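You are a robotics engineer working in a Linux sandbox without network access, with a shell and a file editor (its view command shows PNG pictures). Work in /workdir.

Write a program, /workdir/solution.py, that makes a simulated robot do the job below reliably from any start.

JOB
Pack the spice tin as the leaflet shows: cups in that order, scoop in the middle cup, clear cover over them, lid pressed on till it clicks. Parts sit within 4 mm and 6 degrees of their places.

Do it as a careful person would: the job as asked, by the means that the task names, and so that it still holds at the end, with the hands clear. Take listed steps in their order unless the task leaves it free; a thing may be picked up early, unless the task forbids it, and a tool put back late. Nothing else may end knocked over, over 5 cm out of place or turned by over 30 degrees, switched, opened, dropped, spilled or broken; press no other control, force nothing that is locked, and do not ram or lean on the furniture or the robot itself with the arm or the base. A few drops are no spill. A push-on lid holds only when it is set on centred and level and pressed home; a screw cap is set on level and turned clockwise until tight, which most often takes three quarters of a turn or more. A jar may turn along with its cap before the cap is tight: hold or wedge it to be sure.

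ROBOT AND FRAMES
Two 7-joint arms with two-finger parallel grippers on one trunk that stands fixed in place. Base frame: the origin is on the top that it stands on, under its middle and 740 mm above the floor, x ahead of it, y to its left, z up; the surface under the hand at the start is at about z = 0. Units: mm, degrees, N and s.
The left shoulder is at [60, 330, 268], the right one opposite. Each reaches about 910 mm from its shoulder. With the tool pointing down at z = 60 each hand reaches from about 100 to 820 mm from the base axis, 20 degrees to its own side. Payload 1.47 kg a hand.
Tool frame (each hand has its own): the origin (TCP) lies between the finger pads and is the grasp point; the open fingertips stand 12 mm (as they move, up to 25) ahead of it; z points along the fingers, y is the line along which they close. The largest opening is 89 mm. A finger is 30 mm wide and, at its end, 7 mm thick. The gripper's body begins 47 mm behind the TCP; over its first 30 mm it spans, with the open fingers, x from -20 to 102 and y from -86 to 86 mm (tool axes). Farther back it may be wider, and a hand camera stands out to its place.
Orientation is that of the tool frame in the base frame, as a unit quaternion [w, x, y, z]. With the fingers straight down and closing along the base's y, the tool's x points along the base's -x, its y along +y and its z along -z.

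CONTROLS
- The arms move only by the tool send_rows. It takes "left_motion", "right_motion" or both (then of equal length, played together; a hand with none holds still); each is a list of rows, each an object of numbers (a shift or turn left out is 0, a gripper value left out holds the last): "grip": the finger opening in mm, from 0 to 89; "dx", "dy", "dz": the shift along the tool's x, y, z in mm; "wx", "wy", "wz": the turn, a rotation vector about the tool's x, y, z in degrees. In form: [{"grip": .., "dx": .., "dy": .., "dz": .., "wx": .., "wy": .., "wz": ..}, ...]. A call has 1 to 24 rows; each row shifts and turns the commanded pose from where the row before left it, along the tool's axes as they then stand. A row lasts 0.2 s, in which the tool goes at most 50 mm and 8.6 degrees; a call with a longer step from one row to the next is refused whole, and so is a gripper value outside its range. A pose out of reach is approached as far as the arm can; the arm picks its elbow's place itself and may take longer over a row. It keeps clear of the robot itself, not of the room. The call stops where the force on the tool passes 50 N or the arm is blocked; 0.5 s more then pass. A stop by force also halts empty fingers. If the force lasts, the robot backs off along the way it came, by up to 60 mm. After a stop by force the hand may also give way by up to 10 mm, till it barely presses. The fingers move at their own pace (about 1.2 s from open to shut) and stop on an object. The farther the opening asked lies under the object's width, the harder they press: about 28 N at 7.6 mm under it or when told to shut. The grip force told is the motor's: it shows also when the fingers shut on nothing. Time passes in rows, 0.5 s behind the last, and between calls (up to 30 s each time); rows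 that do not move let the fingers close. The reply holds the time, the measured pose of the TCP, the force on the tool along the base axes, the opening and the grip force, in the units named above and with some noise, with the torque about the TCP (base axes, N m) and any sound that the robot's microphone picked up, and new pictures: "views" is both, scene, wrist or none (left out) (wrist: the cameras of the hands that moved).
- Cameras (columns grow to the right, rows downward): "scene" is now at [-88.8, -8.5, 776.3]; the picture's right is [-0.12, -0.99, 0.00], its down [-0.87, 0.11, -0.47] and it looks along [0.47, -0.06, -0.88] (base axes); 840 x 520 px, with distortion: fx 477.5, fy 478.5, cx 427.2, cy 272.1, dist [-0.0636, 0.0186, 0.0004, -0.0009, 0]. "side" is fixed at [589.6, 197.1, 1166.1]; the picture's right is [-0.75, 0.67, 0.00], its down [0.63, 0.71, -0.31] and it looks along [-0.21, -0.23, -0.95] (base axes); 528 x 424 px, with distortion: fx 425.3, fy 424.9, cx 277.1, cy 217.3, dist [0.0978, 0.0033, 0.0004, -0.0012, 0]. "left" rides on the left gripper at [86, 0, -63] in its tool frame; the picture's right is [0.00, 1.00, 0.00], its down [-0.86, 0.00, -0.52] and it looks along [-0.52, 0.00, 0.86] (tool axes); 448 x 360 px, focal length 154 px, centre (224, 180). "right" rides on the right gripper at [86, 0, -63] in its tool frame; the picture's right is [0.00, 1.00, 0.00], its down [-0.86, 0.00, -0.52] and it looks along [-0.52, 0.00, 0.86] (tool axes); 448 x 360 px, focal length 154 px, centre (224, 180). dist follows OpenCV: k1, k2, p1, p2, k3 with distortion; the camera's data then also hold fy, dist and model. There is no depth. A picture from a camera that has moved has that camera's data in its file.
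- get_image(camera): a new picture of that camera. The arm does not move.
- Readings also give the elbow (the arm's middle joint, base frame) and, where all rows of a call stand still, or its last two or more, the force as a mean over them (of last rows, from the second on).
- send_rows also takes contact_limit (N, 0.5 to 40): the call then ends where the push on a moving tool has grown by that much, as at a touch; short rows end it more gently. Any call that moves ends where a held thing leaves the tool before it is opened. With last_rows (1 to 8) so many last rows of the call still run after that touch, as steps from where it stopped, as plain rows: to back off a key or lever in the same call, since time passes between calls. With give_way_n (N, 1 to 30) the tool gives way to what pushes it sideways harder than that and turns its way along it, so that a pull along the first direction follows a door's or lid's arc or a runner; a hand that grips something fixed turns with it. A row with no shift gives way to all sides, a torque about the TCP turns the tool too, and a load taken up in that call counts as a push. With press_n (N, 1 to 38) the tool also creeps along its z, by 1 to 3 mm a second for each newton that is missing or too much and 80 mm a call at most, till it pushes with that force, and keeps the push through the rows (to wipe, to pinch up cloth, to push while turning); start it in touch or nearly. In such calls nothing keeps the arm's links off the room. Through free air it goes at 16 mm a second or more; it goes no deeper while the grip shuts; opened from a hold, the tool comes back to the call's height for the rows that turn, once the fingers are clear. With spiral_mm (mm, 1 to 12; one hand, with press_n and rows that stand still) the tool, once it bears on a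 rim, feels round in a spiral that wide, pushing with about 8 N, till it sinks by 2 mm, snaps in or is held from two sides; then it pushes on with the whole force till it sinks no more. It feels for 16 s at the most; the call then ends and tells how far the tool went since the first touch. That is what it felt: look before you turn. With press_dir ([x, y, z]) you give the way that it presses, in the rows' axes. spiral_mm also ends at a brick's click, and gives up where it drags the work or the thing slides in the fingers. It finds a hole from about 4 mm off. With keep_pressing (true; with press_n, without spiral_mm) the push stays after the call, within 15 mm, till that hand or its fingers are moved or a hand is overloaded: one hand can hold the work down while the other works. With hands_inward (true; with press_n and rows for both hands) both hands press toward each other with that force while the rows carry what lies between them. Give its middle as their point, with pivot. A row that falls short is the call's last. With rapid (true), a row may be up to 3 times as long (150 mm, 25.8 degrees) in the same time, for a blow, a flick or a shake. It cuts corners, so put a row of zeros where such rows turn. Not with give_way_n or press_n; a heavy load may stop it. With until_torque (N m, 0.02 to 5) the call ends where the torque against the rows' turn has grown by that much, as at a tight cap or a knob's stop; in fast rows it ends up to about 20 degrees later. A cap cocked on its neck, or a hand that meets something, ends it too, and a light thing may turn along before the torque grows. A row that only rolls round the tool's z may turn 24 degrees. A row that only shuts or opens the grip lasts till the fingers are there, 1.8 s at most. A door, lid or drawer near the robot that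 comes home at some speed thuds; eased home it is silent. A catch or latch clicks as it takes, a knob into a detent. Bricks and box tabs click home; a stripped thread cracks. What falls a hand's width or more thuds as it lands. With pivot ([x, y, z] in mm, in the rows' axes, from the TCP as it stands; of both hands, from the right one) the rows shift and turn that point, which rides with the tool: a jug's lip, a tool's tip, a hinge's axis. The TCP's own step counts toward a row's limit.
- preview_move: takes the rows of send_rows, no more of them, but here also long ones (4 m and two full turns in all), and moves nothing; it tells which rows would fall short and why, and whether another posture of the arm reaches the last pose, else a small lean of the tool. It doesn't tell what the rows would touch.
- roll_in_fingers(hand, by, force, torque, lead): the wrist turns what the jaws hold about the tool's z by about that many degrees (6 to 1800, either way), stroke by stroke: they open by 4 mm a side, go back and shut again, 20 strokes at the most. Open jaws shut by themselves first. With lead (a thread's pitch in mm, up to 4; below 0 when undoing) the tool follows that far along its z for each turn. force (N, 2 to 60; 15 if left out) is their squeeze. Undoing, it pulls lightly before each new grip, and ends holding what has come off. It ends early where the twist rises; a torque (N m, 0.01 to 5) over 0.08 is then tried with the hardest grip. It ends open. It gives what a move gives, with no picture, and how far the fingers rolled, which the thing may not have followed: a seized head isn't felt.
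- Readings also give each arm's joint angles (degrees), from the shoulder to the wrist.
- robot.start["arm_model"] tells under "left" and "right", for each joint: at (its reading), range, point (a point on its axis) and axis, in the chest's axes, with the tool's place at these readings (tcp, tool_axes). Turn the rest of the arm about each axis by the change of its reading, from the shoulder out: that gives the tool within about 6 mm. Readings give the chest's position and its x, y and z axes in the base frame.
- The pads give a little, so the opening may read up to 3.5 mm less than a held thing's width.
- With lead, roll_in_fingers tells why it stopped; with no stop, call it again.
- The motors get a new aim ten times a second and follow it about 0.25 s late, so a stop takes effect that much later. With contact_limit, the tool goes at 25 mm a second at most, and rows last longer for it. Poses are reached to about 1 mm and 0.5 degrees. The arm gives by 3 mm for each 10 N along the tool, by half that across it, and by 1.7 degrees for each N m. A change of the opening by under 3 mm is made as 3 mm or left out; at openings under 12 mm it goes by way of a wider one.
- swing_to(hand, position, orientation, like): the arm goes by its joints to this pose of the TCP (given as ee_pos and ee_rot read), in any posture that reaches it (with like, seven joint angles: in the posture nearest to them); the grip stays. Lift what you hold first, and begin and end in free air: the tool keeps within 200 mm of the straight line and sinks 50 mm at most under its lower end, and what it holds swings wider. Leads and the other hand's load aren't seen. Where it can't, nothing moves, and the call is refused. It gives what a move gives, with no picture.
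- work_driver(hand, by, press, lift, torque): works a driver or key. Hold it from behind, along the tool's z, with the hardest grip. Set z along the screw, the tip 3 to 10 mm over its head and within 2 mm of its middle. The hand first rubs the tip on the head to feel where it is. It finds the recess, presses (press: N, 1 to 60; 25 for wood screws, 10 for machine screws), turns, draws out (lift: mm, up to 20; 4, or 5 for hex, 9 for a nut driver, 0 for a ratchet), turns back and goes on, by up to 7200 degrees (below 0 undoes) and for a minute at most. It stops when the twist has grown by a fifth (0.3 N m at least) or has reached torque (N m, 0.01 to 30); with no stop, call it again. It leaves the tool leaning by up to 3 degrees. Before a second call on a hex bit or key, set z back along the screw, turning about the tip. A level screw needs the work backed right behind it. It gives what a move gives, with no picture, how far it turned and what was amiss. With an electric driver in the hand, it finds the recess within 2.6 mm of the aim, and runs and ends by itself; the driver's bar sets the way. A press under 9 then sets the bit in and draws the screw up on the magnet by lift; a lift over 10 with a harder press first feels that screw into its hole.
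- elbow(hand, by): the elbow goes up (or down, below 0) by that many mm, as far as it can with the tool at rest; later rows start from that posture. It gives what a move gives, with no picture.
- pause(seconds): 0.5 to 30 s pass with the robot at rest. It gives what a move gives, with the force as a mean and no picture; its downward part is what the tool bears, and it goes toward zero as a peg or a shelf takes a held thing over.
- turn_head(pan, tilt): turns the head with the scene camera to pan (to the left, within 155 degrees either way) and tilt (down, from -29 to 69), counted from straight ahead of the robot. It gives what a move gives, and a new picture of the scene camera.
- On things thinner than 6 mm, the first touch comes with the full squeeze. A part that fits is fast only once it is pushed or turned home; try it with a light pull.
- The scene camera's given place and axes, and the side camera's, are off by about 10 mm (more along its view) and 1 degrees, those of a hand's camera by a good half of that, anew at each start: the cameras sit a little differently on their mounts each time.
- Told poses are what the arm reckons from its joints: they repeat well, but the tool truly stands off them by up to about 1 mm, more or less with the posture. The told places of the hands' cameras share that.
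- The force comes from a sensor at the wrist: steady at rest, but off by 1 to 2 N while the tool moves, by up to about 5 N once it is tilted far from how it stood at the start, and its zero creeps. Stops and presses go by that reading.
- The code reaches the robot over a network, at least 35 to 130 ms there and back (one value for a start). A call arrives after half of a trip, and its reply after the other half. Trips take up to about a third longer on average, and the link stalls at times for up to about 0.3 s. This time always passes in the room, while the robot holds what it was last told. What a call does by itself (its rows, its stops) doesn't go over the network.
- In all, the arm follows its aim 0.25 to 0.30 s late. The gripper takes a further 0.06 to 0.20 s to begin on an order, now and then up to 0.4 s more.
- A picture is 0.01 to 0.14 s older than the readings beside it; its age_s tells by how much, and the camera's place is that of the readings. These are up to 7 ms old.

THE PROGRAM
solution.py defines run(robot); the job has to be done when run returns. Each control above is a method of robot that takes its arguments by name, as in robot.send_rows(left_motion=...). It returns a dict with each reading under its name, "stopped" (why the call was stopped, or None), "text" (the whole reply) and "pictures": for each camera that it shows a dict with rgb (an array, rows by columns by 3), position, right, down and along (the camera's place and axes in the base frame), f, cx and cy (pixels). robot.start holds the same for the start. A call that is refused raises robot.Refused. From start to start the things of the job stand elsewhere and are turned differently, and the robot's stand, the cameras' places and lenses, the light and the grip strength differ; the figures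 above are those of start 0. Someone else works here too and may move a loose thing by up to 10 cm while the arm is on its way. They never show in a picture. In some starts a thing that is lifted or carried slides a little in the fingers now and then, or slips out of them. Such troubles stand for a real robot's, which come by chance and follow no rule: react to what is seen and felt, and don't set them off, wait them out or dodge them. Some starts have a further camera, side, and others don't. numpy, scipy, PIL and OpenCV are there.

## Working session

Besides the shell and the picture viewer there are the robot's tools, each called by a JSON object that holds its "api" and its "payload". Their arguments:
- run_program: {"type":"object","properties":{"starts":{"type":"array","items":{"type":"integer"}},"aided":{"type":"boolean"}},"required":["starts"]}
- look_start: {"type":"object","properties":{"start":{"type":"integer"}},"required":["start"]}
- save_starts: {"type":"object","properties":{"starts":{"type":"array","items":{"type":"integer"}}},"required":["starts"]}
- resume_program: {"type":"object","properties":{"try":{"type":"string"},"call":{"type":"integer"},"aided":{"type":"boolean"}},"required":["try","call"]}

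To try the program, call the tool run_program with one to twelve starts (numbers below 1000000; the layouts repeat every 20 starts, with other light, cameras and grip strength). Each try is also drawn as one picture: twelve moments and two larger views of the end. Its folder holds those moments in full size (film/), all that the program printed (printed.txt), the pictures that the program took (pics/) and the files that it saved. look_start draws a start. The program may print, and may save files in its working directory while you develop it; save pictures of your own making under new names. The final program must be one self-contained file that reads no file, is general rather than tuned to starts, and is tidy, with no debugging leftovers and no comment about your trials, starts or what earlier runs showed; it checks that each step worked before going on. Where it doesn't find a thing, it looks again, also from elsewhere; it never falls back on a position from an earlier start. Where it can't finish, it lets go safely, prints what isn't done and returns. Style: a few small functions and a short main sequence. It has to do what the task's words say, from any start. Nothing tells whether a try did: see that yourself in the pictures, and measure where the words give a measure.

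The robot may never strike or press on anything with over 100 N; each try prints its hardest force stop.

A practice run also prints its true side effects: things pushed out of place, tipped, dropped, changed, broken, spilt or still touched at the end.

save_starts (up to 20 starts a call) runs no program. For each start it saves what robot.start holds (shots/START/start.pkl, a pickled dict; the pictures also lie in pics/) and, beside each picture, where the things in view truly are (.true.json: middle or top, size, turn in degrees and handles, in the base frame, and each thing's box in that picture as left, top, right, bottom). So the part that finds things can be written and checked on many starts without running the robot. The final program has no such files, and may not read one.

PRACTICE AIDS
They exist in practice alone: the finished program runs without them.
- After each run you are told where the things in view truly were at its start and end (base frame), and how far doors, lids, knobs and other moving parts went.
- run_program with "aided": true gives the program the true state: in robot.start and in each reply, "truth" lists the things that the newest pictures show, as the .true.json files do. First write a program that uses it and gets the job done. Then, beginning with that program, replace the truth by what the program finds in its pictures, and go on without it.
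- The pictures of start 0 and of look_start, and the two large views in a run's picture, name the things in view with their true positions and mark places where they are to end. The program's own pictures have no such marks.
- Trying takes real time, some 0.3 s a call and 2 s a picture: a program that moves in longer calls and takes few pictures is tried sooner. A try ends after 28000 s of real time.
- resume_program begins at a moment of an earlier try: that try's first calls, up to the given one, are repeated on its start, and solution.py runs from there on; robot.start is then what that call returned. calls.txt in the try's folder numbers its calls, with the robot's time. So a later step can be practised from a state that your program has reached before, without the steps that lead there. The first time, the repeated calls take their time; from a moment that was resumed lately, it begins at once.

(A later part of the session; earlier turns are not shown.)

{"api": "run_program", "payload": {"starts": [82,86,92,93,94,95,96,97,98,99,100,104], "aided": true}}

```text
start 82: the program ran to its end; ended at 522 s after 406 calls; force stops 0; side effects: none; picture: runs/054_start82/film.png
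truly, at the start (base frame, mm): round spice tin middle [340.0, 200.0, 24.0], turned -90.0 degrees; turmeric cup middle [477.0, 6.0, 20.0], turned -129.0 degrees; chilli powder cup middle [142.0, 497.0, 20.0], turned 6.0 degrees; mustard seed cup middle [308.0, 58.0, 20.0], turned 173.0 degrees; urad dal cup middle [223.0, 359.0, 20.0], turned -26.0 degrees; cumin seed cup middle [495.0, 153.0, 20.0], turned 86.0 degrees; fennel seed cup middle [388.0, 428.0, 20.0], turned -58.0 degrees; red lentil cup middle [504.0, 497.0, 20.0], turned 1.0 degrees; brass spice scoop middle [378.0, -23.0, 6.0], turned 101.0 degrees; clear inner cover middle [448.0, 675.0, 8.0], turned -160.0 degrees; spice tin lid middle [376.0, -274.0, 24.0], turned -51.0 degrees; leaflet middle [655.0, 217.0, 133.0], turned -91.0 degrees
truly, at the end (base frame, mm): round spice tin middle [339.0, 198.0, 24.0], turned -90.0 degrees; turmeric cup middle [339.0, 200.0, 24.0], turned -140.0 degrees; chilli powder cup middle [398.0, 199.0, 24.0], turned 5.0 degrees; mustard seed cup middle [368.0, 247.0, 24.0], turned 173.0 degrees; urad dal cup middle [312.0, 248.0, 24.0], turned -25.0 degrees; cumin seed cup middle [283.0, 198.0, 24.0], turned 127.0 degrees; fennel seed cup middle [310.0, 149.0, 24.0], turned -59.0 degrees; red lentil cup middle [368.0, 150.0, 24.0], turned -2.0 degrees; brass spice scoop middle [341.0, 201.0, 36.0], turned -88.0 degrees; clear inner cover middle [340.0, 198.0, 52.0], turned -154.0 degrees; spice tin lid middle [339.0, 198.0, 63.0], turned -52.0 degrees
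nudged turmeric -11
#406 GOOD len 1.8, fen 0.8, cum 1.5, ura 1.8, mus 0.8, chi 1.8, tur 2.0, sco 3.6 +2deg, cov 1.0, lid 0.0 turn 0
END t 521 cpu 14.1

start 86: the program ran to its end; ended at 551 s after 446 calls; force stops 0; side effects: none; picture: runs/054_start86/film.png
truly, at the start (base frame, mm): round spice tin middle [384.0, 35.0, 24.0], turned 16.0 degrees; turmeric cup middle [172.0, -38.0, 20.0], turned -26.0 degrees; chilli powder cup middle [277.0, 492.0, 20.0], turned 30.0 degrees; mustard seed cup middle [230.0, 66.0, 20.0], turned -177.0 degrees; urad dal cup middle [456.0, 318.0, 20.0], turned -64.0 degrees; cumin seed cup middle [272.0, -153.0, 20.0], turned 140.0 degrees; fennel seed cup middle [362.0, 360.0, 20.0], turned 24.0 degrees; red lentil cup middle [162.0, 279.0, 20.0], turned -82.0 degrees; brass spice scoop middle [156.0, -255.0, 6.0], turned 64.0 degrees; clear inner cover middle [494.0, 565.0, 8.0], turned -160.0 degrees; spice tin lid middle [492.0, -286.0, 24.0], turned 163.0 degrees; leaflet middle [633.0, 116.0, 133.0], turned -88.0 degrees
truly, at the end (base frame, mm): round spice tin middle [383.0, 33.0, 24.0], turned 16.0 degrees; turmeric cup middle [383.0, 32.0, 24.0], turned -14.0 degrees; chilli powder cup middle [439.0, 34.0, 24.0], turned -77.0 degrees; mustard seed cup middle [411.0, 82.0, 24.0], turned -145.0 degrees; urad dal cup middle [353.0, 81.0, 24.0], turned -63.0 degrees; cumin seed cup middle [326.0, 33.0, 24.0], turned 140.0 degrees; fennel seed cup middle [355.0, -17.0, 24.0], turned 24.0 degrees; red lentil cup middle [412.0, -17.0, 24.0], turned -70.0 degrees; brass spice scoop middle [382.0, 32.0, 36.0], turned -91.0 degrees; clear inner cover middle [384.0, 33.0, 52.0], turned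 -159.0 degrees; spice tin lid middle [383.0, 33.0, 63.0], turned 163.0 degrees
#91  lentil has left the fingers.
nudged turmeric 12
#446 GOOD len 0.3, fen 0.8, cum 0.5, ura 2.2, mus 1.1, chi 1.8, tur 1.0, sco 1.4 -1deg, cov 1.0, lid 0.0 turn 0
END t 551 cpu 16.1

start 92: the program ran to its end; ended at 551 s after 441 calls; force stops 0; side effects: none; picture: runs/054_start92/film.png
truly, at the start (base frame, mm): round spice tin middle [339.0, 8.0, 24.0], turned -86.0 degrees; turmeric cup middle [177.0, 69.0, 20.0], turned -70.0 degrees; chilli powder cup middle [368.0, 231.0, 20.0], turned -123.0 degrees; mustard seed cup middle [168.0, -43.0, 20.0], turned 91.0 degrees; urad dal cup middle [333.0, 343.0, 20.0], turned -147.0 degrees; cumin seed cup middle [383.0, -157.0, 20.0], turned -12.0 degrees; fennel seed cup middle [216.0, 181.0, 20.0], turned -121.0 degrees; red lentil cup middle [247.0, 265.0, 20.0], turned 91.0 degrees; brass spice scoop middle [248.0, -274.0, 6.0], turned 121.0 degrees; clear inner cover middle [402.0, 518.0, 8.0], turned 106.0 degrees; spice tin lid middle [396.0, -364.0, 24.0], turned 93.0 degrees; leaflet middle [653.0, -38.0, 133.0], turned -89.0 degrees
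truly, at the end (base frame, mm): round spice tin middle [336.0, 6.0, 24.0], turned -86.0 degrees; turmeric cup middle [335.0, 5.0, 24.0], turned -70.0 degrees; chilli powder cup middle [392.0, 7.0, 24.0], turned -168.0 degrees; mustard seed cup middle [364.0, 56.0, 24.0], turned 89.0 degrees; urad dal cup middle [307.0, 54.0, 24.0], turned -147.0 degrees; cumin seed cup middle [279.0, 6.0, 24.0], turned -10.0 degrees; fennel seed cup middle [309.0, -44.0, 24.0], turned -120.0 degrees; red lentil cup middle [364.0, -44.0, 24.0], turned 74.0 degrees; brass spice scoop middle [334.0, 6.0, 36.0], turned -91.0 degrees; clear inner cover middle [335.0, 7.0, 52.0], turned 106.0 degrees; spice tin lid middle [336.0, 6.0, 63.0], turned 92.0 degrees
#395  lid has left the fingers.
#441 GOOD len 0.8, fen 1.8, cum 0.5, ura 1.8, mus 0.8, chi 1.8, tur 1.4, sco 2.0 -1deg, cov 1.4, lid 0.0 turn 0
END t 551 cpu 13.9

start 93: the program ran to its end; ended at 563 s after 450 calls; force stops 0; side effects: none; picture: runs/054_start93/film.png
truly, at the start (base frame, mm): round spice tin middle [387.0, 59.0, 24.0], turned 13.0 degrees; turmeric cup middle [128.0, 26.0, 20.0], turned 133.0 degrees; chilli powder cup middle [283.0, 305.0, 20.0], turned -82.0 degrees; mustard seed cup middle [425.0, -256.0, 20.0], turned 22.0 degrees; urad dal cup middle [119.0, 241.0, 20.0], turned 163.0 degrees; cumin seed cup middle [113.0, -172.0, 20.0], turned -161.0 degrees; fennel seed cup middle [490.0, 273.0, 20.0], turned 152.0 degrees; red lentil cup middle [209.0, 136.0, 20.0], turned 120.0 degrees; brass spice scoop middle [189.0, -170.0, 6.0], turned 25.0 degrees; clear inner cover middle [380.0, 501.0, 8.0], turned -126.0 degrees; spice tin lid middle [352.0, -471.0, 24.0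], turned -98.0 degrees; leaflet middle [646.0, -25.0, 133.0], turned -88.0 degrees
truly, at the end (base frame, mm): round spice tin middle [386.0, 57.0, 24.0], turned 13.0 degrees; turmeric cup middle [387.0, 56.0, 24.0], turned 134.0 degrees; chilli powder cup middle [442.0, 58.0, 24.0], turned -142.0 degrees; mustard seed cup middle [414.0, 108.0, 24.0], turned 23.0 degrees; urad dal cup middle [357.0, 105.0, 24.0], turned 164.0 degrees; cumin seed cup middle [329.0, 56.0, 24.0], turned -158.0 degrees; fennel seed cup middle [357.0, 9.0, 24.0], turned 152.0 degrees; red lentil cup middle [413.0, 7.0, 24.0], turned -179.0 degrees; brass spice scoop middle [385.0, 56.0, 36.0], turned -90.0 degrees; clear inner cover middle [385.0, 57.0, 52.0], turned -126.0 degrees; spice tin lid middle [386.0, 57.0, 63.0], turned -98.0 degrees
nudged chilli 0
#450 GOOD len 1.8, fen 1.8, cum 1.1, ura 1.8, mus 1.4, chi 1.8, tur 1.4, sco 1.4 +0deg, cov 1.0, lid 0.0 turn 0
END t 563 cpu 15.6

start 94: the program ran to its end; ended at 503 s after 406 calls; force stops 0; side effects: none; picture: runs/054_start94/film.png
truly, at the start (base frame, mm): round spice tin middle [353.0, -220.0, 24.0], turned -88.0 degrees; turmeric cup middle [411.0, -383.0, 20.0], turned 25.0 degrees; chilli powder cup middle [468.0, -17.0, 20.0], turned -97.0 degrees; mustard seed cup middle [299.0, -406.0, 20.0], turned -177.0 degrees; urad dal cup middle [183.0, -80.0, 20.0], turned 140.0 degrees; cumin seed cup middle [141.0, -174.0, 20.0], turned 1.0 degrees; fennel seed cup middle [343.0, -42.0, 20.0], turned -153.0 degrees; red lentil cup middle [345.0, 139.0, 20.0], turned -43.0 degrees; brass spice scoop middle [267.0, -565.0, 6.0], turned 180.0 degrees; clear inner cover middle [197.0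, 149.0, 8.0], turned -177.0 degrees; spice tin lid middle [483.0, -641.0, 24.0], turned -60.0 degrees; leaflet middle [636.0, -121.0, 133.0], turned -85.0 degrees
truly, at the end (base frame, mm): round spice tin middle [351.0, -220.0, 24.0], turned -88.0 degrees; turmeric cup middle [350.0, -222.0, 24.0], turned 25.0 degrees; chilli powder cup middle [409.0, -221.0, 24.0], turned -67.0 degrees; mustard seed cup middle [379.0, -172.0, 24.0], turned -175.0 degrees; urad dal cup middle [323.0, -171.0, 24.0], turned 122.0 degrees; cumin seed cup middle [294.0, -220.0, 24.0], turned 47.0 degrees; fennel seed cup middle [323.0, -269.0, 24.0], turned -153.0 degrees; red lentil cup middle [380.0, -271.0, 24.0], turned -43.0 degrees; brass spice scoop middle [349.0, -222.0, 36.0], turned -92.0 degrees; clear inner cover middle [352.0, -220.0, 52.0], turned -176.0 degrees; spice tin lid middle [351.0, -220.0, 63.0], turned -60.0 degrees
nudged turmeric 3
#406 GOOD len 1.2, fen 1.1, cum 0.5, ura 1.1, mus 1.9, chi 1.1, tur 2.2, sco 2.8 -2deg, cov 1.0, lid 0.0 turn 0
END t 503 cpu 16.7

start 95: the program ran to its end; ended at 616 s after 450 calls; force stops 0; side effects: none; picture: runs/054_start95/film.png
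truly, at the start (base frame, mm): round spice tin middle [243.0, 150.0, 24.0], turned 6.0 degrees; turmeric cup middle [473.0, -67.0, 20.0], turned -3.0 degrees; chilli powder cup middle [332.0, 302.0, 20.0], turned -2.0 degrees; mustard seed cup middle [191.0, -20.0, 20.0], turned -8.0 degrees; urad dal cup middle [409.0, 178.0, 20.0], turned 11.0 degrees; cumin seed cup middle [369.0, -61.0, 20.0], turned 87.0 degrees; fennel seed cup middle [448.0, 65.0, 20.0], turned -133.0 degrees; red lentil cup middle [165.0, 397.0, 20.0], turned 65.0 degrees; brass spice scoop middle [250.0, -190.0, 6.0], turned 19.0 degrees; clear inner cover middle [485.0, 630.0, 8.0], turned -30.0 degrees; spice tin lid middle [422.0, -222.0, 24.0], turned -79.0 degrees; leaflet middle [638.0, 189.0, 133.0], turned -86.0 degrees
truly, at the end (base frame, mm): round spice tin middle [243.0, 148.0, 24.0], turned 6.0 degrees; turmeric cup middle [244.0, 149.0, 24.0], turned -3.0 degrees; chilli powder cup middle [301.0, 149.0, 24.0], turned -61.0 degrees; mustard seed cup middle [271.0, 200.0, 24.0], turned -9.0 degrees; urad dal cup middle [214.0, 198.0, 24.0], turned 13.0 degrees; cumin seed cup middle [186.0, 149.0, 24.0], turned 86.0 degrees; fennel seed cup middle [214.0, 98.0, 24.0], turned -133.0 degrees; red lentil cup middle [272.0, 99.0, 24.0], turned 65.0 degrees; brass spice scoop middle [244.0, 152.0, 36.0], turned -90.0 degrees; clear inner cover middle [244.0, 148.0, 52.0], turned -24.0 degrees; spice tin lid middle [243.0, 148.0, 63.0], turned -79.0 degrees
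nudged turmeric 3
#450 BAD len 0.8, fen 0.3, cum 1.1, ura 0.3, mus 2.3, chi 1.1, tur 1.4, sco 4.1 +0deg, cov 1.0, lid 0.0 turn 0
END t 616 cpu 15.1

start 96: the program ran to its end; ended at 577 s after 422 calls; force stops 0; side effects: none; picture: runs/054_start96/film.png
truly, at the start (base frame, mm): round spice tin middle [341.0, 0.0, 24.0], turned -90.0 degrees; turmeric cup middle [83.0, -84.0, 20.0], turned 62.0 degrees; chilli powder cup middle [273.0, 200.0, 20.0], turned -20.0 degrees; mustard seed cup middle [369.0, -199.0, 20.0], turned -125.0 degrees; urad dal cup middle [159.0, 171.0, 20.0], turned -146.0 degrees; cumin seed cup middle [200.0, -108.0, 20.0], turned -172.0 degrees; fennel seed cup middle [409.0, 144.0, 20.0], turned 20.0 degrees; red lentil cup middle [59.0, 226.0, 20.0], turned 96.0 degrees; brass spice scoop middle [299.0, -300.0, 6.0], turned 116.0 degrees; clear inner cover middle [323.0, 485.0, 8.0], turned -22.0 degrees; spice tin lid middle [321.0, -454.0, 24.0], turned -74.0 degrees; leaflet middle [585.0, 61.0, 133.0], turned -86.0 degrees
truly, at the end (base frame, mm): round spice tin middle [339.0, -3.0, 24.0], turned -90.0 degrees; turmeric cup middle [339.0, -2.0, 24.0], turned 63.0 degrees; chilli powder cup middle [396.0, -3.0, 24.0], turned -52.0 degrees; mustard seed cup middle [367.0, 48.0, 24.0], turned -124.0 degrees; urad dal cup middle [311.0, 47.0, 24.0], turned -145.0 degrees; cumin seed cup middle [282.0, -2.0, 24.0], turned -174.0 degrees; fennel seed cup middle [310.0, -52.0, 24.0], turned 19.0 degrees; red lentil cup middle [367.0, -53.0, 24.0], turned 81.0 degrees; brass spice scoop middle [339.0, -5.0, 36.0], turned -91.0 degrees; clear inner cover middle [340.0, -2.0, 52.0], turned -21.0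 degrees; spice tin lid middle [339.0, -3.0, 63.0], turned -74.0 degrees
#422 GOOD len 0.8, fen 0.8, cum 1.1, ura 0.8, mus 1.4, chi 0.5, tur 1.0, sco 2.0 -1deg, cov 1.4, lid 0.0 turn 0
END t 577 cpu 14.7

start 97: the program ran to its end; ended at 855 s after 626 calls; force stops 0; side effects: none; picture: runs/054_start97/film.png
truly, at the start (base frame, mm): round spice tin middle [340.0, 0.0, 24.0], turned -90.0 degrees; turmeric cup middle [287.0, -173.0, 20.0], turned 85.0 degrees; chilli powder cup middle [127.0, 132.0, 20.0], turned 92.0 degrees; mustard seed cup middle [481.0, -151.0, 20.0], turned -113.0 degrees; urad dal cup middle [460.0, 195.0, 20.0], turned 21.0 degrees; cumin seed cup middle [481.0, 33.0, 20.0], turned 76.0 degrees; fennel seed cup middle [120.0, -19.0, 20.0], turned -59.0 degrees; red lentil cup middle [200.0, 285.0, 20.0], turned -92.0 degrees; brass spice scoop middle [465.0, -74.0, 6.0], turned 69.0 degrees; clear inner cover middle [428.0, 372.0, 8.0], turned -168.0 degrees; spice tin lid middle [333.0, -402.0, 24.0], turned 159.0 degrees; leaflet middle [645.0, 10.0, 133.0], turned -91.0 degrees
truly, at the end (base frame, mm): round spice tin middle [338.0, -2.0, 24.0], turned -90.0 degrees; turmeric cup middle [337.0, -4.0, 24.0], turned 85.0 degrees; chilli powder cup middle [394.0, -2.0, 24.0], turned 92.0 degrees; mustard seed cup middle [366.0, 49.0, 24.0], turned -115.0 degrees; urad dal cup middle [309.0, 46.0, 24.0], turned 18.0 degrees; cumin seed cup middle [281.0, -4.0, 24.0], turned 164.0 degrees; fennel seed cup middle [309.0, -52.0, 24.0], turned -72.0 degrees; red lentil cup middle [368.0, -53.0, 24.0], turned -85.0 degrees; brass spice scoop middle [338.0, 0.0, 36.0], turned -89.0 degrees; clear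 inner cover middle [338.0, -1.0, 52.0], turned -166.0 degrees; spice tin lid middle [338.0, -2.0, 63.0], turned 158.0 degrees
#97  lentil does not go in.
#174  fennel has been moved.
#198  fennel has left the fingers.
#242  cumin has left the fingers.
#626 GOOD len 1.7, fen 0.3, cum 2.1, ura 1.8, mus 1.4, chi 1.5, tur 2.2, sco 2.0 +1deg, cov 1.0, lid 0.0 turn 0
END t 855 cpu 27.6

start 98: the program ran to its end; ended at 632 s after 457 calls; force stops 0; side effects: none; picture: runs/054_start98/film.png
truly, at the start (base frame, mm): round spice tin middle [321.0, -21.0, 24.0], turned -79.0 degrees; turmeric cup middle [150.0, -103.0, 20.0], turned 154.0 degrees; chilli powder cup middle [166.0, 62.0, 20.0], turned 27.0 degrees; mustard seed cup middle [291.0, -218.0, 20.0], turned 61.0 degrees; urad dal cup middle [481.0, 125.0, 20.0], turned -21.0 degrees; cumin seed cup middle [416.0, -197.0, 20.0], turned 73.0 degrees; fennel seed cup middle [364.0, 181.0, 20.0], turned -83.0 degrees; red lentil cup middle [216.0, 204.0, 20.0], turned 21.0 degrees; brass spice scoop middle [505.0, 48.0, 6.0], turned -58.0 degrees; clear inner cover middle [334.0, 452.0, 8.0], turned -179.0 degrees; spice tin lid middle [371.0, -439.0, 24.0], turned -92.0 degrees; leaflet middle [639.0, -15.0, 133.0], turned -89.0 degrees
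truly, at the end (base frame, mm): round spice tin middle [316.0, -26.0, 24.0], turned -79.0 degrees; turmeric cup middle [315.0, -27.0, 24.0], turned 162.0 degrees; chilli powder cup middle [373.0, -26.0, 24.0], turned 24.0 degrees; mustard seed cup middle [345.0, 25.0, 24.0], turned 60.0 degrees; urad dal cup middle [286.0, 23.0, 24.0], turned -22.0 degrees; cumin seed cup middle [258.0, -26.0, 24.0], turned 76.0 degrees; fennel seed cup middle [286.0, -75.0, 24.0], turned -83.0 degrees; red lentil cup middle [345.0, -74.0, 24.0], turned 20.0 degrees; brass spice scoop middle [315.0, -26.0, 36.0], turned -89.0 degrees; clear inner cover middle [316.0, -27.0, 52.0], turned -179.0 degrees; spice tin lid middle [316.0, -26.0, 63.0], turned -91.0 degrees
#266  chilli has left the fingers.
#457 GOOD len 1.8, fen 1.5, cum 0.5, ura 1.5, mus 1.2, chi 0.5, tur 1.4, sco 1.0 +1deg, cov 1.0, lid 0.0 turn 0
END t 632 cpu 16.2

start 99: the program ran to its end; ended at 624 s after 510 calls; force stops 0; side effects: none; picture: runs/054_start99/film.png
truly, at the start (base frame, mm): round spice tin middle [334.0, 197.0, 24.0], turned -2.0 degrees; turmeric cup middle [129.0, 38.0, 20.0], turned 107.0 degrees; chilli powder cup middle [282.0, 336.0, 20.0], turned 89.0 degrees; mustard seed cup middle [334.0, -65.0, 20.0], turned -30.0 degrees; urad dal cup middle [205.0, 351.0, 20.0], turned 94.0 degrees; cumin seed cup middle [168.0, 226.0, 20.0], turned -90.0 degrees; fennel seed cup middle [144.0, 508.0, 20.0], turned -55.0 degrees; red lentil cup middle [409.0, 359.0, 20.0], turned -116.0 degrees; brass spice scoop middle [205.0, -166.0, 6.0], turned 1.0 degrees; clear inner cover middle [443.0, 609.0, 8.0], turned -29.0 degrees; spice tin lid middle [614.0,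 -117.0, 24.0], turned -30.0 degrees; leaflet middle [620.0, 242.0, 133.0], turned -95.0 degrees
truly, at the end (base frame, mm): round spice tin middle [332.0, 195.0, 24.0], turned -2.0 degrees; turmeric cup middle [333.0, 194.0, 24.0], turned 114.0 degrees; chilli powder cup middle [390.0, 195.0, 24.0], turned 0.0 degrees; mustard seed cup middle [361.0, 244.0, 24.0], turned 99.0 degrees; urad dal cup middle [304.0, 244.0, 24.0], turned 95.0 degrees; cumin seed cup middle [277.0, 195.0, 24.0], turned -90.0 degrees; fennel seed cup middle [304.0, 146.0, 24.0], turned -55.0 degrees; red lentil cup middle [361.0, 145.0, 24.0], turned -115.0 degrees; brass spice scoop middle [331.0, 194.0, 36.0], turned -90.0 degrees; clear inner cover middle [332.0, 196.0, 52.0], turned -26.0 degrees; spice tin lid middle [332.0, 195.0, 63.0], turned -32.0 degrees
nudged lentil 0
#253  mustard has left the fingers.
nudged chilli 0
#510 GOOD len 0.3, fen 1.1, cum 2.5, ura 1.1, mus 0.8, chi 0.5, tur 1.4, sco 1.4 +0deg, cov 1.0, lid 0.0 turn 0
END t 624 cpu 17.3

start 100: the program ran to its end; ended at 571 s after 439 calls; force stops 0; side effects: none; picture: runs/054_start100/film.png
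truly, at the start (base frame, mm): round spice tin middle [366.0, -75.0, 24.0], turned -102.0 degrees; turmeric cup middle [183.0, -229.0, 20.0], turned -16.0 degrees; chilli powder cup middle [129.0, -114.0, 20.0], turned -146.0 degrees; mustard seed cup middle [171.0, -409.0, 20.0], turned 69.0 degrees; urad dal cup middle [343.0, 134.0, 20.0], turned 117.0 degrees; cumin seed cup middle [322.0, -301.0, 20.0], turned -79.0 degrees; fennel seed cup middle [154.0, 257.0, 20.0], turned 45.0 degrees; red lentil cup middle [432.0, 103.0, 20.0], turned -178.0 degrees; brass spice scoop middle [555.0, -297.0, 6.0], turned -157.0 degrees; clear inner cover middle [483.0, 371.0, 8.0], turned -44.0 degrees; spice tin lid middle [432.0, -475.0, 24.0], turned -20.0 degrees; leaflet middle [623.0, -42.0, 133.0], turned -81.0 degrees
truly, at the end (base frame, mm): round spice tin middle [363.0, -77.0, 24.0], turned -102.0 degrees; turmeric cup middle [364.0, -76.0, 24.0], turned -15.0 degrees; chilli powder cup middle [420.0, -76.0, 24.0], turned -147.0 degrees; mustard seed cup middle [391.0, -27.0, 24.0], turned 67.0 degrees; urad dal cup middle [334.0, -27.0, 24.0], turned 121.0 degrees; cumin seed cup middle [306.0, -78.0, 24.0], turned -76.0 degrees; fennel seed cup middle [334.0, -126.0, 24.0], turned 44.0 degrees; red lentil cup middle [391.0, -128.0, 24.0], turned -177.0 degrees; brass spice scoop middle [364.0, -76.0, 36.0], turned -89.0 degrees; clear inner cover middle [364.0, -76.0, 52.0], turned -41.0 degrees; spice tin lid middle [363.0, -77.0, 63.0], turned -20.0 degrees
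#439 GOOD len 1.4, fen 0.8, cum 1.1, ura 0.3, mus 0.8, chi 1.1, tur 1.4, sco 1.4 +1deg, cov 1.4, lid 0.0 turn 0
END t 570 cpu 13.9

start 104: the program ran to its end; ended at 502 s after 398 calls; force stops 0; side effects: none; picture: runs/054_start104/film.png
truly, at the start (base frame, mm): round spice tin middle [215.0, 41.0, 24.0], turned -92.0 degrees; turmeric cup middle [451.0, -85.0, 20.0], turned 52.0 degrees; chilli powder cup middle [432.0, 328.0, 20.0], turned 159.0 degrees; mustard seed cup middle [228.0, -125.0, 20.0], turned 37.0 degrees; urad dal cup middle [199.0, 252.0, 20.0], turned -21.0 degrees; cumin seed cup middle [395.0, 117.0, 20.0], turned -154.0 degrees; fennel seed cup middle [327.0, 227.0, 20.0], turned 3.0 degrees; red lentil cup middle [366.0, 20.0, 20.0], turned -128.0 degrees; brass spice scoop middle [379.0, -82.0, 6.0], turned 116.0 degrees; clear inner cover middle [239.0, 496.0, 8.0], turned -165.0 degrees; spice tin lid middle [493.0, -368.0, 24.0], turned -154.0 degrees; leaflet middle [627.0, 134.0, 133.0], turned -83.0 degrees
truly, at the end (base frame, mm): round spice tin middle [213.0, 39.0, 24.0], turned -92.0 degrees; turmeric cup middle [214.0, 39.0, 24.0], turned 55.0 degrees; chilli powder cup middle [271.0, 39.0, 24.0], turned 101.0 degrees; mustard seed cup middle [241.0, 89.0, 24.0], turned 34.0 degrees; urad dal cup middle [185.0, 88.0, 24.0], turned -21.0 degrees; cumin seed cup middle [156.0, 39.0, 24.0], turned -155.0 degrees; fennel seed cup middle [185.0, -10.0, 24.0], turned 6.0 degrees; red lentil cup middle [241.0, -11.0, 24.0], turned -142.0 degrees; brass spice scoop middle [214.0, 38.0, 36.0], turned -88.0 degrees; clear inner cover middle [215.0, 39.0, 52.0], turned -163.0 degrees; spice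 tin lid middle [213.0, 39.0, 63.0], turned -154.0 degrees
#398 GOOD len 0.8, fen 1.1, cum 0.5, ura 1.1, mus 0.8, chi 0.5, tur 1.0, sco 1.4 +2deg, cov 2.0, lid 0.0 turn 0
END t 502 cpu 15.2
```

```bash
cd /workdir; ls; wc -l dev/p_*.py
```

```text
dev
pics
runs
shots
solution.py
start0
view
  170 dev/p_arm.py
  145 dev/p_debug.py
  189 dev/p_find.py
   61 dev/p_head.py
  209 dev/p_plan.py
  233 dev/p_see.py
  226 dev/p_task.py
 1233 total
```

```bash
cd /workdir; cat dev/p_head.py dev/p_see.py
```

```text
"""Pack the spice tin as its leaflet shows.

A spot (x, y, z, yaw) tells where a thing is: the middle of its foot, for the scoop that of its
bowl and the heading of its handle. A pose (x, y, z, yaw, lean) tells where a hand is: yaw is the
heading of its camera side, counted on past 180 degrees as the wrist winds, and lean dips that side.
"""
from collections import namedtuple
from contextlib import suppress
from itertools import islice, product

import cv2
import numpy as np
from scipy.optimize import least_squares
from scipy.spatial.transform import Rotation

RING = {"lentil": -60, "fennel": -120, "cumin": 180, "urad": 120, "mustard": 60, "chilli": 0}
RING_RADIUS = 57.5
CUPS = (*RING, "turmeric")
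ORDER = (*CUPS, "scoop", "cover", "lid")

# seat and carry: the height of the foot when packed and on the way;
# fall: how far over its seat a part is let go, where the fingers have no room to go with it
Part = namedtuple("Part", "radius height seat carry fall")
CUP = Part(28, 40, 4, 58, 10)
PARTS = {**dict.fromkeys(CUPS, CUP), "scoop": Part(29, 11, 30, 58, 1.2), "cover": Part(85.5, 16, 44, 58, 0),
         "lid": Part(92.5, 47, 39.5, 72, 0), "tin": Part(88.5, 48, 0, 0, 0)}

# The fingertips go along the thing's heading, aside between the fingers and up from its spot.
Grip = namedtuple("Grip", "width opening release along aside up")
GRIPS = {**dict.fromkeys(CUPS, Grip(55.5, 71, 7, 0, 0, 32)), "scoop": Grip(19.6, 36, 2.6, 9, 0, 7.3),
         "cover": Grip(17.2, 34, 10, 0, 0, 6.5), "lid": Grip(27.5, 44, 14, 0, 0, 32)}
SPARE_GRIPS = {**dict.fromkeys(CUPS, Grip(7, 18, 10, 0, 25, 30)), "scoop": Grip(19.6, 62, 12, 0, 0, 6)}


class Trouble(Exception):
    """A step did not work out."""


def heading(angle):
    return np.array([np.cos(np.radians(angle)), np.sin(np.radians(angle))])


def bearing(vector):
    return np.degrees(np.arctan2(vector[1], vector[0]))


def wrap(angle):
    return (angle + 180) % 360 - 180


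def lined_up(angle, line):
    """The heading along a line that is nearest to this one."""
    return angle + wrap(2 * (line - angle)) / 2


def apart(one, other):
    return np.linalg.norm(one[..., :2] - other[..., :2], axis=-1)


def at_height(place, z):
    return np.array([place[0], place[1], z, *place[3:]])


class View:
    """A picture in logarithmic tones, with the place of its camera."""

    def __init__(self, picture, mount=np.zeros(6)):
        self.picture = picture
        self.set_mount(mount)
        self.tones = np.log(np.float32(picture["rgb"]) + 14)
        red, green, blue = np.log(np.float32(picture["rgb"]) + 6).transpose(2, 0, 1)
        shades = np.stack([red - green, blue - green, green], axis=-1)
        greenness = green - np.maximum(red, blue)
        table = shades[greenness > np.percentile(greenness, 88) - 0.1]
        self.shades = np.maximum(shades - np.median(table, axis=0), -1.15)

    def set_mount(self, mount):
        """Correct the told camera by a shift and a turn in its own axes."""
        axes = np.array([self.picture[key] for key in ("right", "down", "along")]).T
        self.position = self.picture["position"] + axes @ mount[:3]
        self.axes = axes @ Rotation.from_rotvec(mount[3:], degrees=True).as_matrix()
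        return self

    def pixels(self, points):
        """Where points in space show, as column + row * 1j."""
        p = self.picture
        local = ((points - self.position) @ self.axes).astype(np.float32)
        x, y = (local[..., k] / np.maximum(local[..., 2], 1) for k in (0, 1))
        square = np.minimum(x * x + y * y, 4)
        stretch = p["f"] * (1 + square * (p["dist"][0] + square * p["dist"][1])) if "dist" in p else p["f"]
        return np.complex64((x + 1j * y) * stretch + complex(p["cx"], p["cy"]))

    def sample(self, image, points):
        """The values of an image at rows of points in space; NaN where they are out of sight."""
        pixels = self.pixels(points)
        return cv2.remap(image, pixels.real, pixels.imag, cv2.INTER_LINEAR, borderValue=[np.nan] * 3)


def ring(radius, z, count=12):
    """Points of a level circle, each with its outward direction."""
    outward = np.c_[heading(np.arange(count) * 360 / count).T, np.zeros(count)]
    return np.hstack([radius * outward + [0, 0, z], outward])


def rings(radii, z, count=12):
    return np.vstack([ring(radius, z, count) for radius in radii])


def bright_line(inner, on, outer):
    return (on - (inner + outer) / 2).mean(axis=-1)


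def steel_inside(inner, on, outer):
    """Steel is lighter and redder than the table."""
    return (inner - outer) @ np.float32([1.2, -0.8, 0.2])


def lighter_inside(inner, on, outer):
    return (inner - outer).mean(axis=-1)


def darker_inside(inner, on, outer):
    return (outer - inner).mean(axis=-1)


def even_brass_inside(inner, on, outer):
    """Brass may be dull or glaring, but a flat strip of it is the same all over."""
    own = inner.mean(axis=-2, keepdims=True)
    evenness = np.linalg.norm(outer - own, axis=-1) - np.linalg.norm(inner - own, axis=-1)
    return evenness / 4 + (inner - outer) @ np.float32([0.5, 0, -0.3])


# A shade is red less green, blue less green and green, each counted from the table's, and its spread.
SHADES = {"lentil": (0.88, -0.39, -0.3, 0.2), "fennel": (0.11, -0.38, -0.15, 0.16), "cumin": (0.51, -0.1, -0.55, 0.16),
          "urad": (0.3, 0.11, 0.3, 0.14), "mustard": (0.34, 0.2, -0.95, 0.16), "chilli": (1.14, 0.05, -0.8, 0.22),
          "turmeric": (0.57, -0.86, 0.0, 0.22), "brass": (0.64, -1.0, -0.5, 0.45), "steel": (0.28, 0.11, 0.3, 0.17),
          "white": (0.26, 0.13, 0.6, 0.15), "black": (0.27, 0.2, -0.6, 0.17), "table": (0.02, 0.02, -0.05, 0.2)}
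HANDLE = np.array([(28.7, y, 9.7, 1, 0, 0) for y in (-2, 0, 2)]
                  + [(x, side * (3 + x / 25), 9.7, 0, side, 0) for x in np.arange(13, 27, 1.2) for side in (-1, 1)])

# patches: shades on the thing; around: where bare table shows; edges: its sharpest outlines by their contrast,
# which is taken over gap to either side; enough: the score that they have to reach
Look = namedtuple("Look", "patches around edges gap enough")
LOOKS = {**{name: Look({name: rings((9, 19), 37)}, ring(36, 40, 24), {bright_line: ring(27.3, 39.2, 48)}, 2.0, 0.34)
            for name in CUPS},
         "scoop": Look({"brass": ring(5, 8)}, rings((17, 24), 8), {bright_line: ring(9, 10.7, 24), even_brass_inside: HANDLE}, 1.0, 0.28),
         "cover": Look({"white": ring(4, 14)}, rings((17, 23), 14), {lighter_inside: ring(8.5, 13.8, 24)}, 1.0, 0.5),
         "lid": Look({"steel": ring(78, 18, 24)}, rings((45, 112), 20), {darker_inside: ring(65.7, 25, 72)}, 1.2, 0.36),
         "knob": Look({"black": ring(7, 44)}, ring(20, 44), {darker_inside: ring(14.4, 42, 24)}, 1.2, 0.3),
         "tin": Look({"steel": rings((20, 50, 80), 48)}, ring(98, 48, 24), {steel_inside: ring(88.5, 48, 90)}, 1.2, 0.27)}
LEAFLET = {"white": np.array([(z / 2, y, z) for z in (5, 16) for y in np.linspace(-195, 195, 14)]
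                             + [(z / 2, y, z) for z in (10, 25, 40, 55) for y in (-204, -196, 196, 204)]),
           "table": np.array([(x, y, 0) for x in (-4, -14) for y in np.linspace(-195, 195, 14)]
                             + [(z / 2, y, z) for z in (10, 25, 40, 55) for y in (-226, -216, 216, 226)])}


def placed(vectors, spots, shift=True):
    """Vectors given in a thing's own axes, for each of these spots."""
    cos, sin = heading(spots[:, 3:])
    x, y, z = vectors.T[:3]
    turned = np.stack([cos * x - sin * y, sin * x + cos * y, 0 * cos + z], axis=-1)
    return turned + spots[:, None, :3] * shift


def in_batches(score, spots):
    return np.concatenate([score(batch) for batch in np.array_split(spots, len(spots) // 4000 + 1)])


def shade_score(view, patches, spots):
    """From 0 to 1: how well the patches have their shades if the thing is at these spots."""
    total = np.ones(len(spots))
    for shade, points in patches.items():
        *mean, spread = SHADES[shade]
        likeness = np.exp(-(((view.shades - np.float32(mean)) / np.float32([spread, spread, 4 * spread])) ** 2).sum(axis=-1))
        left = total > 0.03
        if left.any():
            total[left] *= in_batches(lambda some: np.nan_to_num(view.sample(likeness, placed(points, some))).mean(axis=1), spots[left])
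    return total


def edge_score(view, look, spots):
    """From 0 to 1: how much of the outlines shows if the thing is at these spots."""
    def score(some, contrast, edge):
        points, outward = placed(edge, some), placed(edge[:, 3:], some, False)
        steps = np.nan_to_num(contrast(*(view.sample(view.tones, points + k * look.gap * outward) for k in (-1, 0, 1))))
        return (steps / (np.abs(steps) + 0.15)).mean(axis=1)
    return in_batches(lambda some: np.mean([score(some, *outline) for outline in look.edges.items()], axis=0), spots)


def grid(reach, step):
    """Offsets in x, y, z and yaw, out to these reaches."""
    axes = [s * np.arange(-int(r / s + 0.01), int(r / s + 0.01) + 1) for r, s in zip(reach, step)]
    return np.stack(np.meshgrid(*axes), axis=-1).reshape(-1, 4)


def spots_near(view, look, spot, reach, step):
    """Spots round about this one; those at other heights lie along the line of sight."""
    sight_line = np.append(spot[:3] + [0, 0, look.around[0, 2]] - view.position, 0)
    offsets = grid(reach, step)
    return spot + offsets * [1, 1, 0, 1] + offsets[:, 2:3] * sight_line / sight_line[2]


def refine(view, look, spot, rise=False):
    """The nearby spot at which the outline fits best, and its score."""
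    for size, turn in ((1, 180), (0.35, 3), (0.12, 1)):
        reach = (2 * size, 2 * size, 4.8 * size * rise, turn * (look is LOOKS["scoop"]))
        spots = spots_near(view, look, spot, reach, size * np.array([0.5, 0.5, 1.2, 2]))
        scores = edge_score(view, look, spots)
        spot = spots[scores.argmax()]
    return spot, scores.max()


def locate(view, name, spot, reach, rise=0):
    """The exact spot of a thing within reach of this one, or None. At an unknown height it must show more clearly."""
    look = LOOKS[name]
    spots = spots_near(view, look, spot, (reach, reach, rise, 0), (1.5, 1.5, 4, 1))
    shades = shade_score(view, look.patches, spots) if name != "tin" else np.ones(len(spots))
    spots, shades = spots[shades > 0.25], shades[shades > 0.25]
    if not len(spots):
        return None
    turns = grid((0, 0, 0, 175 * (name == "scoop")), (1, 1, 1, 10))
    spots = (spots[:, None] + turns).reshape(-1, 4)
    scores = edge_score(view, look, spots) * np.sqrt(shades).repeat(len(turns))
    spot, score = refine(view, look, spots[scores.argmax()], rise > 0)
    return spot if score > look.enough + 0.18 * (rise > 0) else None


def table_around(spot, reach, step=3):
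    return at_height(spot, 0) + grid((*np.broadcast_to(reach, 2), 0, 0), (step, step, 1, 1))


def glimpse(view, name, spots):
    """The spot at which a thing most likely stands on the bare table, and its score."""
    look = LOOKS[name]
    scores = shade_score(view, {**look.patches, "table": look.around}, spots)
    return spots[scores.argmax()], scores.max()


def find_leaflet(views, spot, reach, step):
    """The middle of the leaflet's front edge and the way it faces."""
    spots = spot + grid(reach, step)
    scores = sum(shade_score(view, {shade: points}, spots) for view in views for shade, points in LEAFLET.items())
    return spots[scores.argmax()]


# A cup's outline runs along the near half of one end, a flank, the other end, a flank and the far half of the first end.
TURNS = np.r_[0:180:8j, [180] * 3, 180:0:8j, [0] * 3, 0:-180:8j]
DEPTHS = np.r_[[0] * 7, 0:40:5j, [40] * 6, 40:0:5j, [0] * 7]
FROM_MOUTH, FROM_FOOT = (np.c_[((27.8 - depths / 10) * heading(TURNS)).T, -depths] for depths in (DEPTHS, 40 - DEPTHS))


def unit(vectors):
    return vectors / np.linalg.norm(vectors, axis=-1, keepdims=True)


def edge_field(view, known_rims):
    """The way that edges run at each pixel, as a vector at twice their angle; known rims are left out."""
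    tones = cv2.GaussianBlur(view.tones, (0, 0), 0.8)
    squares = (((cv2.Scharr(tones, -1, 0, 1) - 1j * cv2.Scharr(tones, -1, 1, 0)) / 32) ** 2).mean(axis=-1)
    field = np.float32(np.dstack([squares.real, squares.imag]) / (np.abs(squares)[..., None] + 0.03 ** 2))
    lines = [np.int32(np.c_[pixels.real, pixels.imag] * 16) for pixels in map(view.pixels, known_rims)]
    return cv2.polylines(field, lines, True, (0, 0), 4, shift=4)


def outline_score(view, field, cups):
    """How well edges run along the outlines of these cups, each given by the middle of its mouth and its axis."""
    mouth, axis = cups[:, :3], cups[:, 3:]
    across = unit(np.cross(axis, view.position - mouth))
    mouth_shows = (axis * (view.position - mouth)).sum(axis=1)[:, None, None] > 0
    line = view.pixels(mouth[:, None] + np.where(mouth_shows, FROM_MOUTH, FROM_FOOT) @ np.stack([across, np.cross(across, axis), axis], axis=1))
    middles, squares = (line[:, 1:] + line[:, :-1]) / 2, np.diff(line) ** 2
    edges = cv2.remap(field, middles.real, middles.imag, cv2.INTER_LINEAR)
    return ((edges[..., 0] * squares.real + edges[..., 1] * squares.imag) / (np.abs(squares) + 1)).mean(axis=1)


def underside(cups):
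    sine = np.hypot(cups[:, 3], cups[:, 4])
    return cups[:, 2] - np.maximum(40 * cups[:, 5] + 24 * sine, 28 * sine)


def fit_cup(views, known_rims, spot, count=100000):
    """The mouth and axis of a cup that stands, leans or lies near a spot, and its score: the best guesses breed."""
    chance, fields = np.random.default_rng(0), [edge_field(view, known_rims) for view in views]
    cosine, sine = heading(np.interp(chance.uniform(0, 1, count), (0, 0.62, 0.96, 0.961), (0, 84, 84, 178)))
    cups = np.c_[spot[:2] + chance.uniform(-140, 140, (count, 2)), np.zeros(count), (sine * heading(chance.uniform(0, 360, count))).T, cosine]
    cups[:, 2] = np.maximum(2, chance.uniform(-20, 50, count) * (cosine > 0.11)) - underside(cups)
    for blur, keep in ((3, 2000), (2.5, 1000), (2, 500), (1.5, 200), (1, 50), (0.7, 10), (0.5, 1)):
        blurred = [cv2.GaussianBlur(field, (0, 0), blur) for field in fields]
        scores = in_batches(lambda some: np.mean([outline_score(*seen, some) for seen in zip(views, blurred)], axis=0), cups)
        scores -= np.abs(underside(cups) - 24.5) > 27.5
        best = cups[np.argsort(-scores)[:keep]]
        cups = np.vstack([best, best.repeat(20000 // keep, axis=0) + chance.normal(0, blur, (20000, 6)) * [1, 1, 1, 0.04, 0.04, 0.04]])
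        cups[:, 3:] = unit(cups[:, 3:])
    return best[0, :3], best[0, 3:], scores.max()
```

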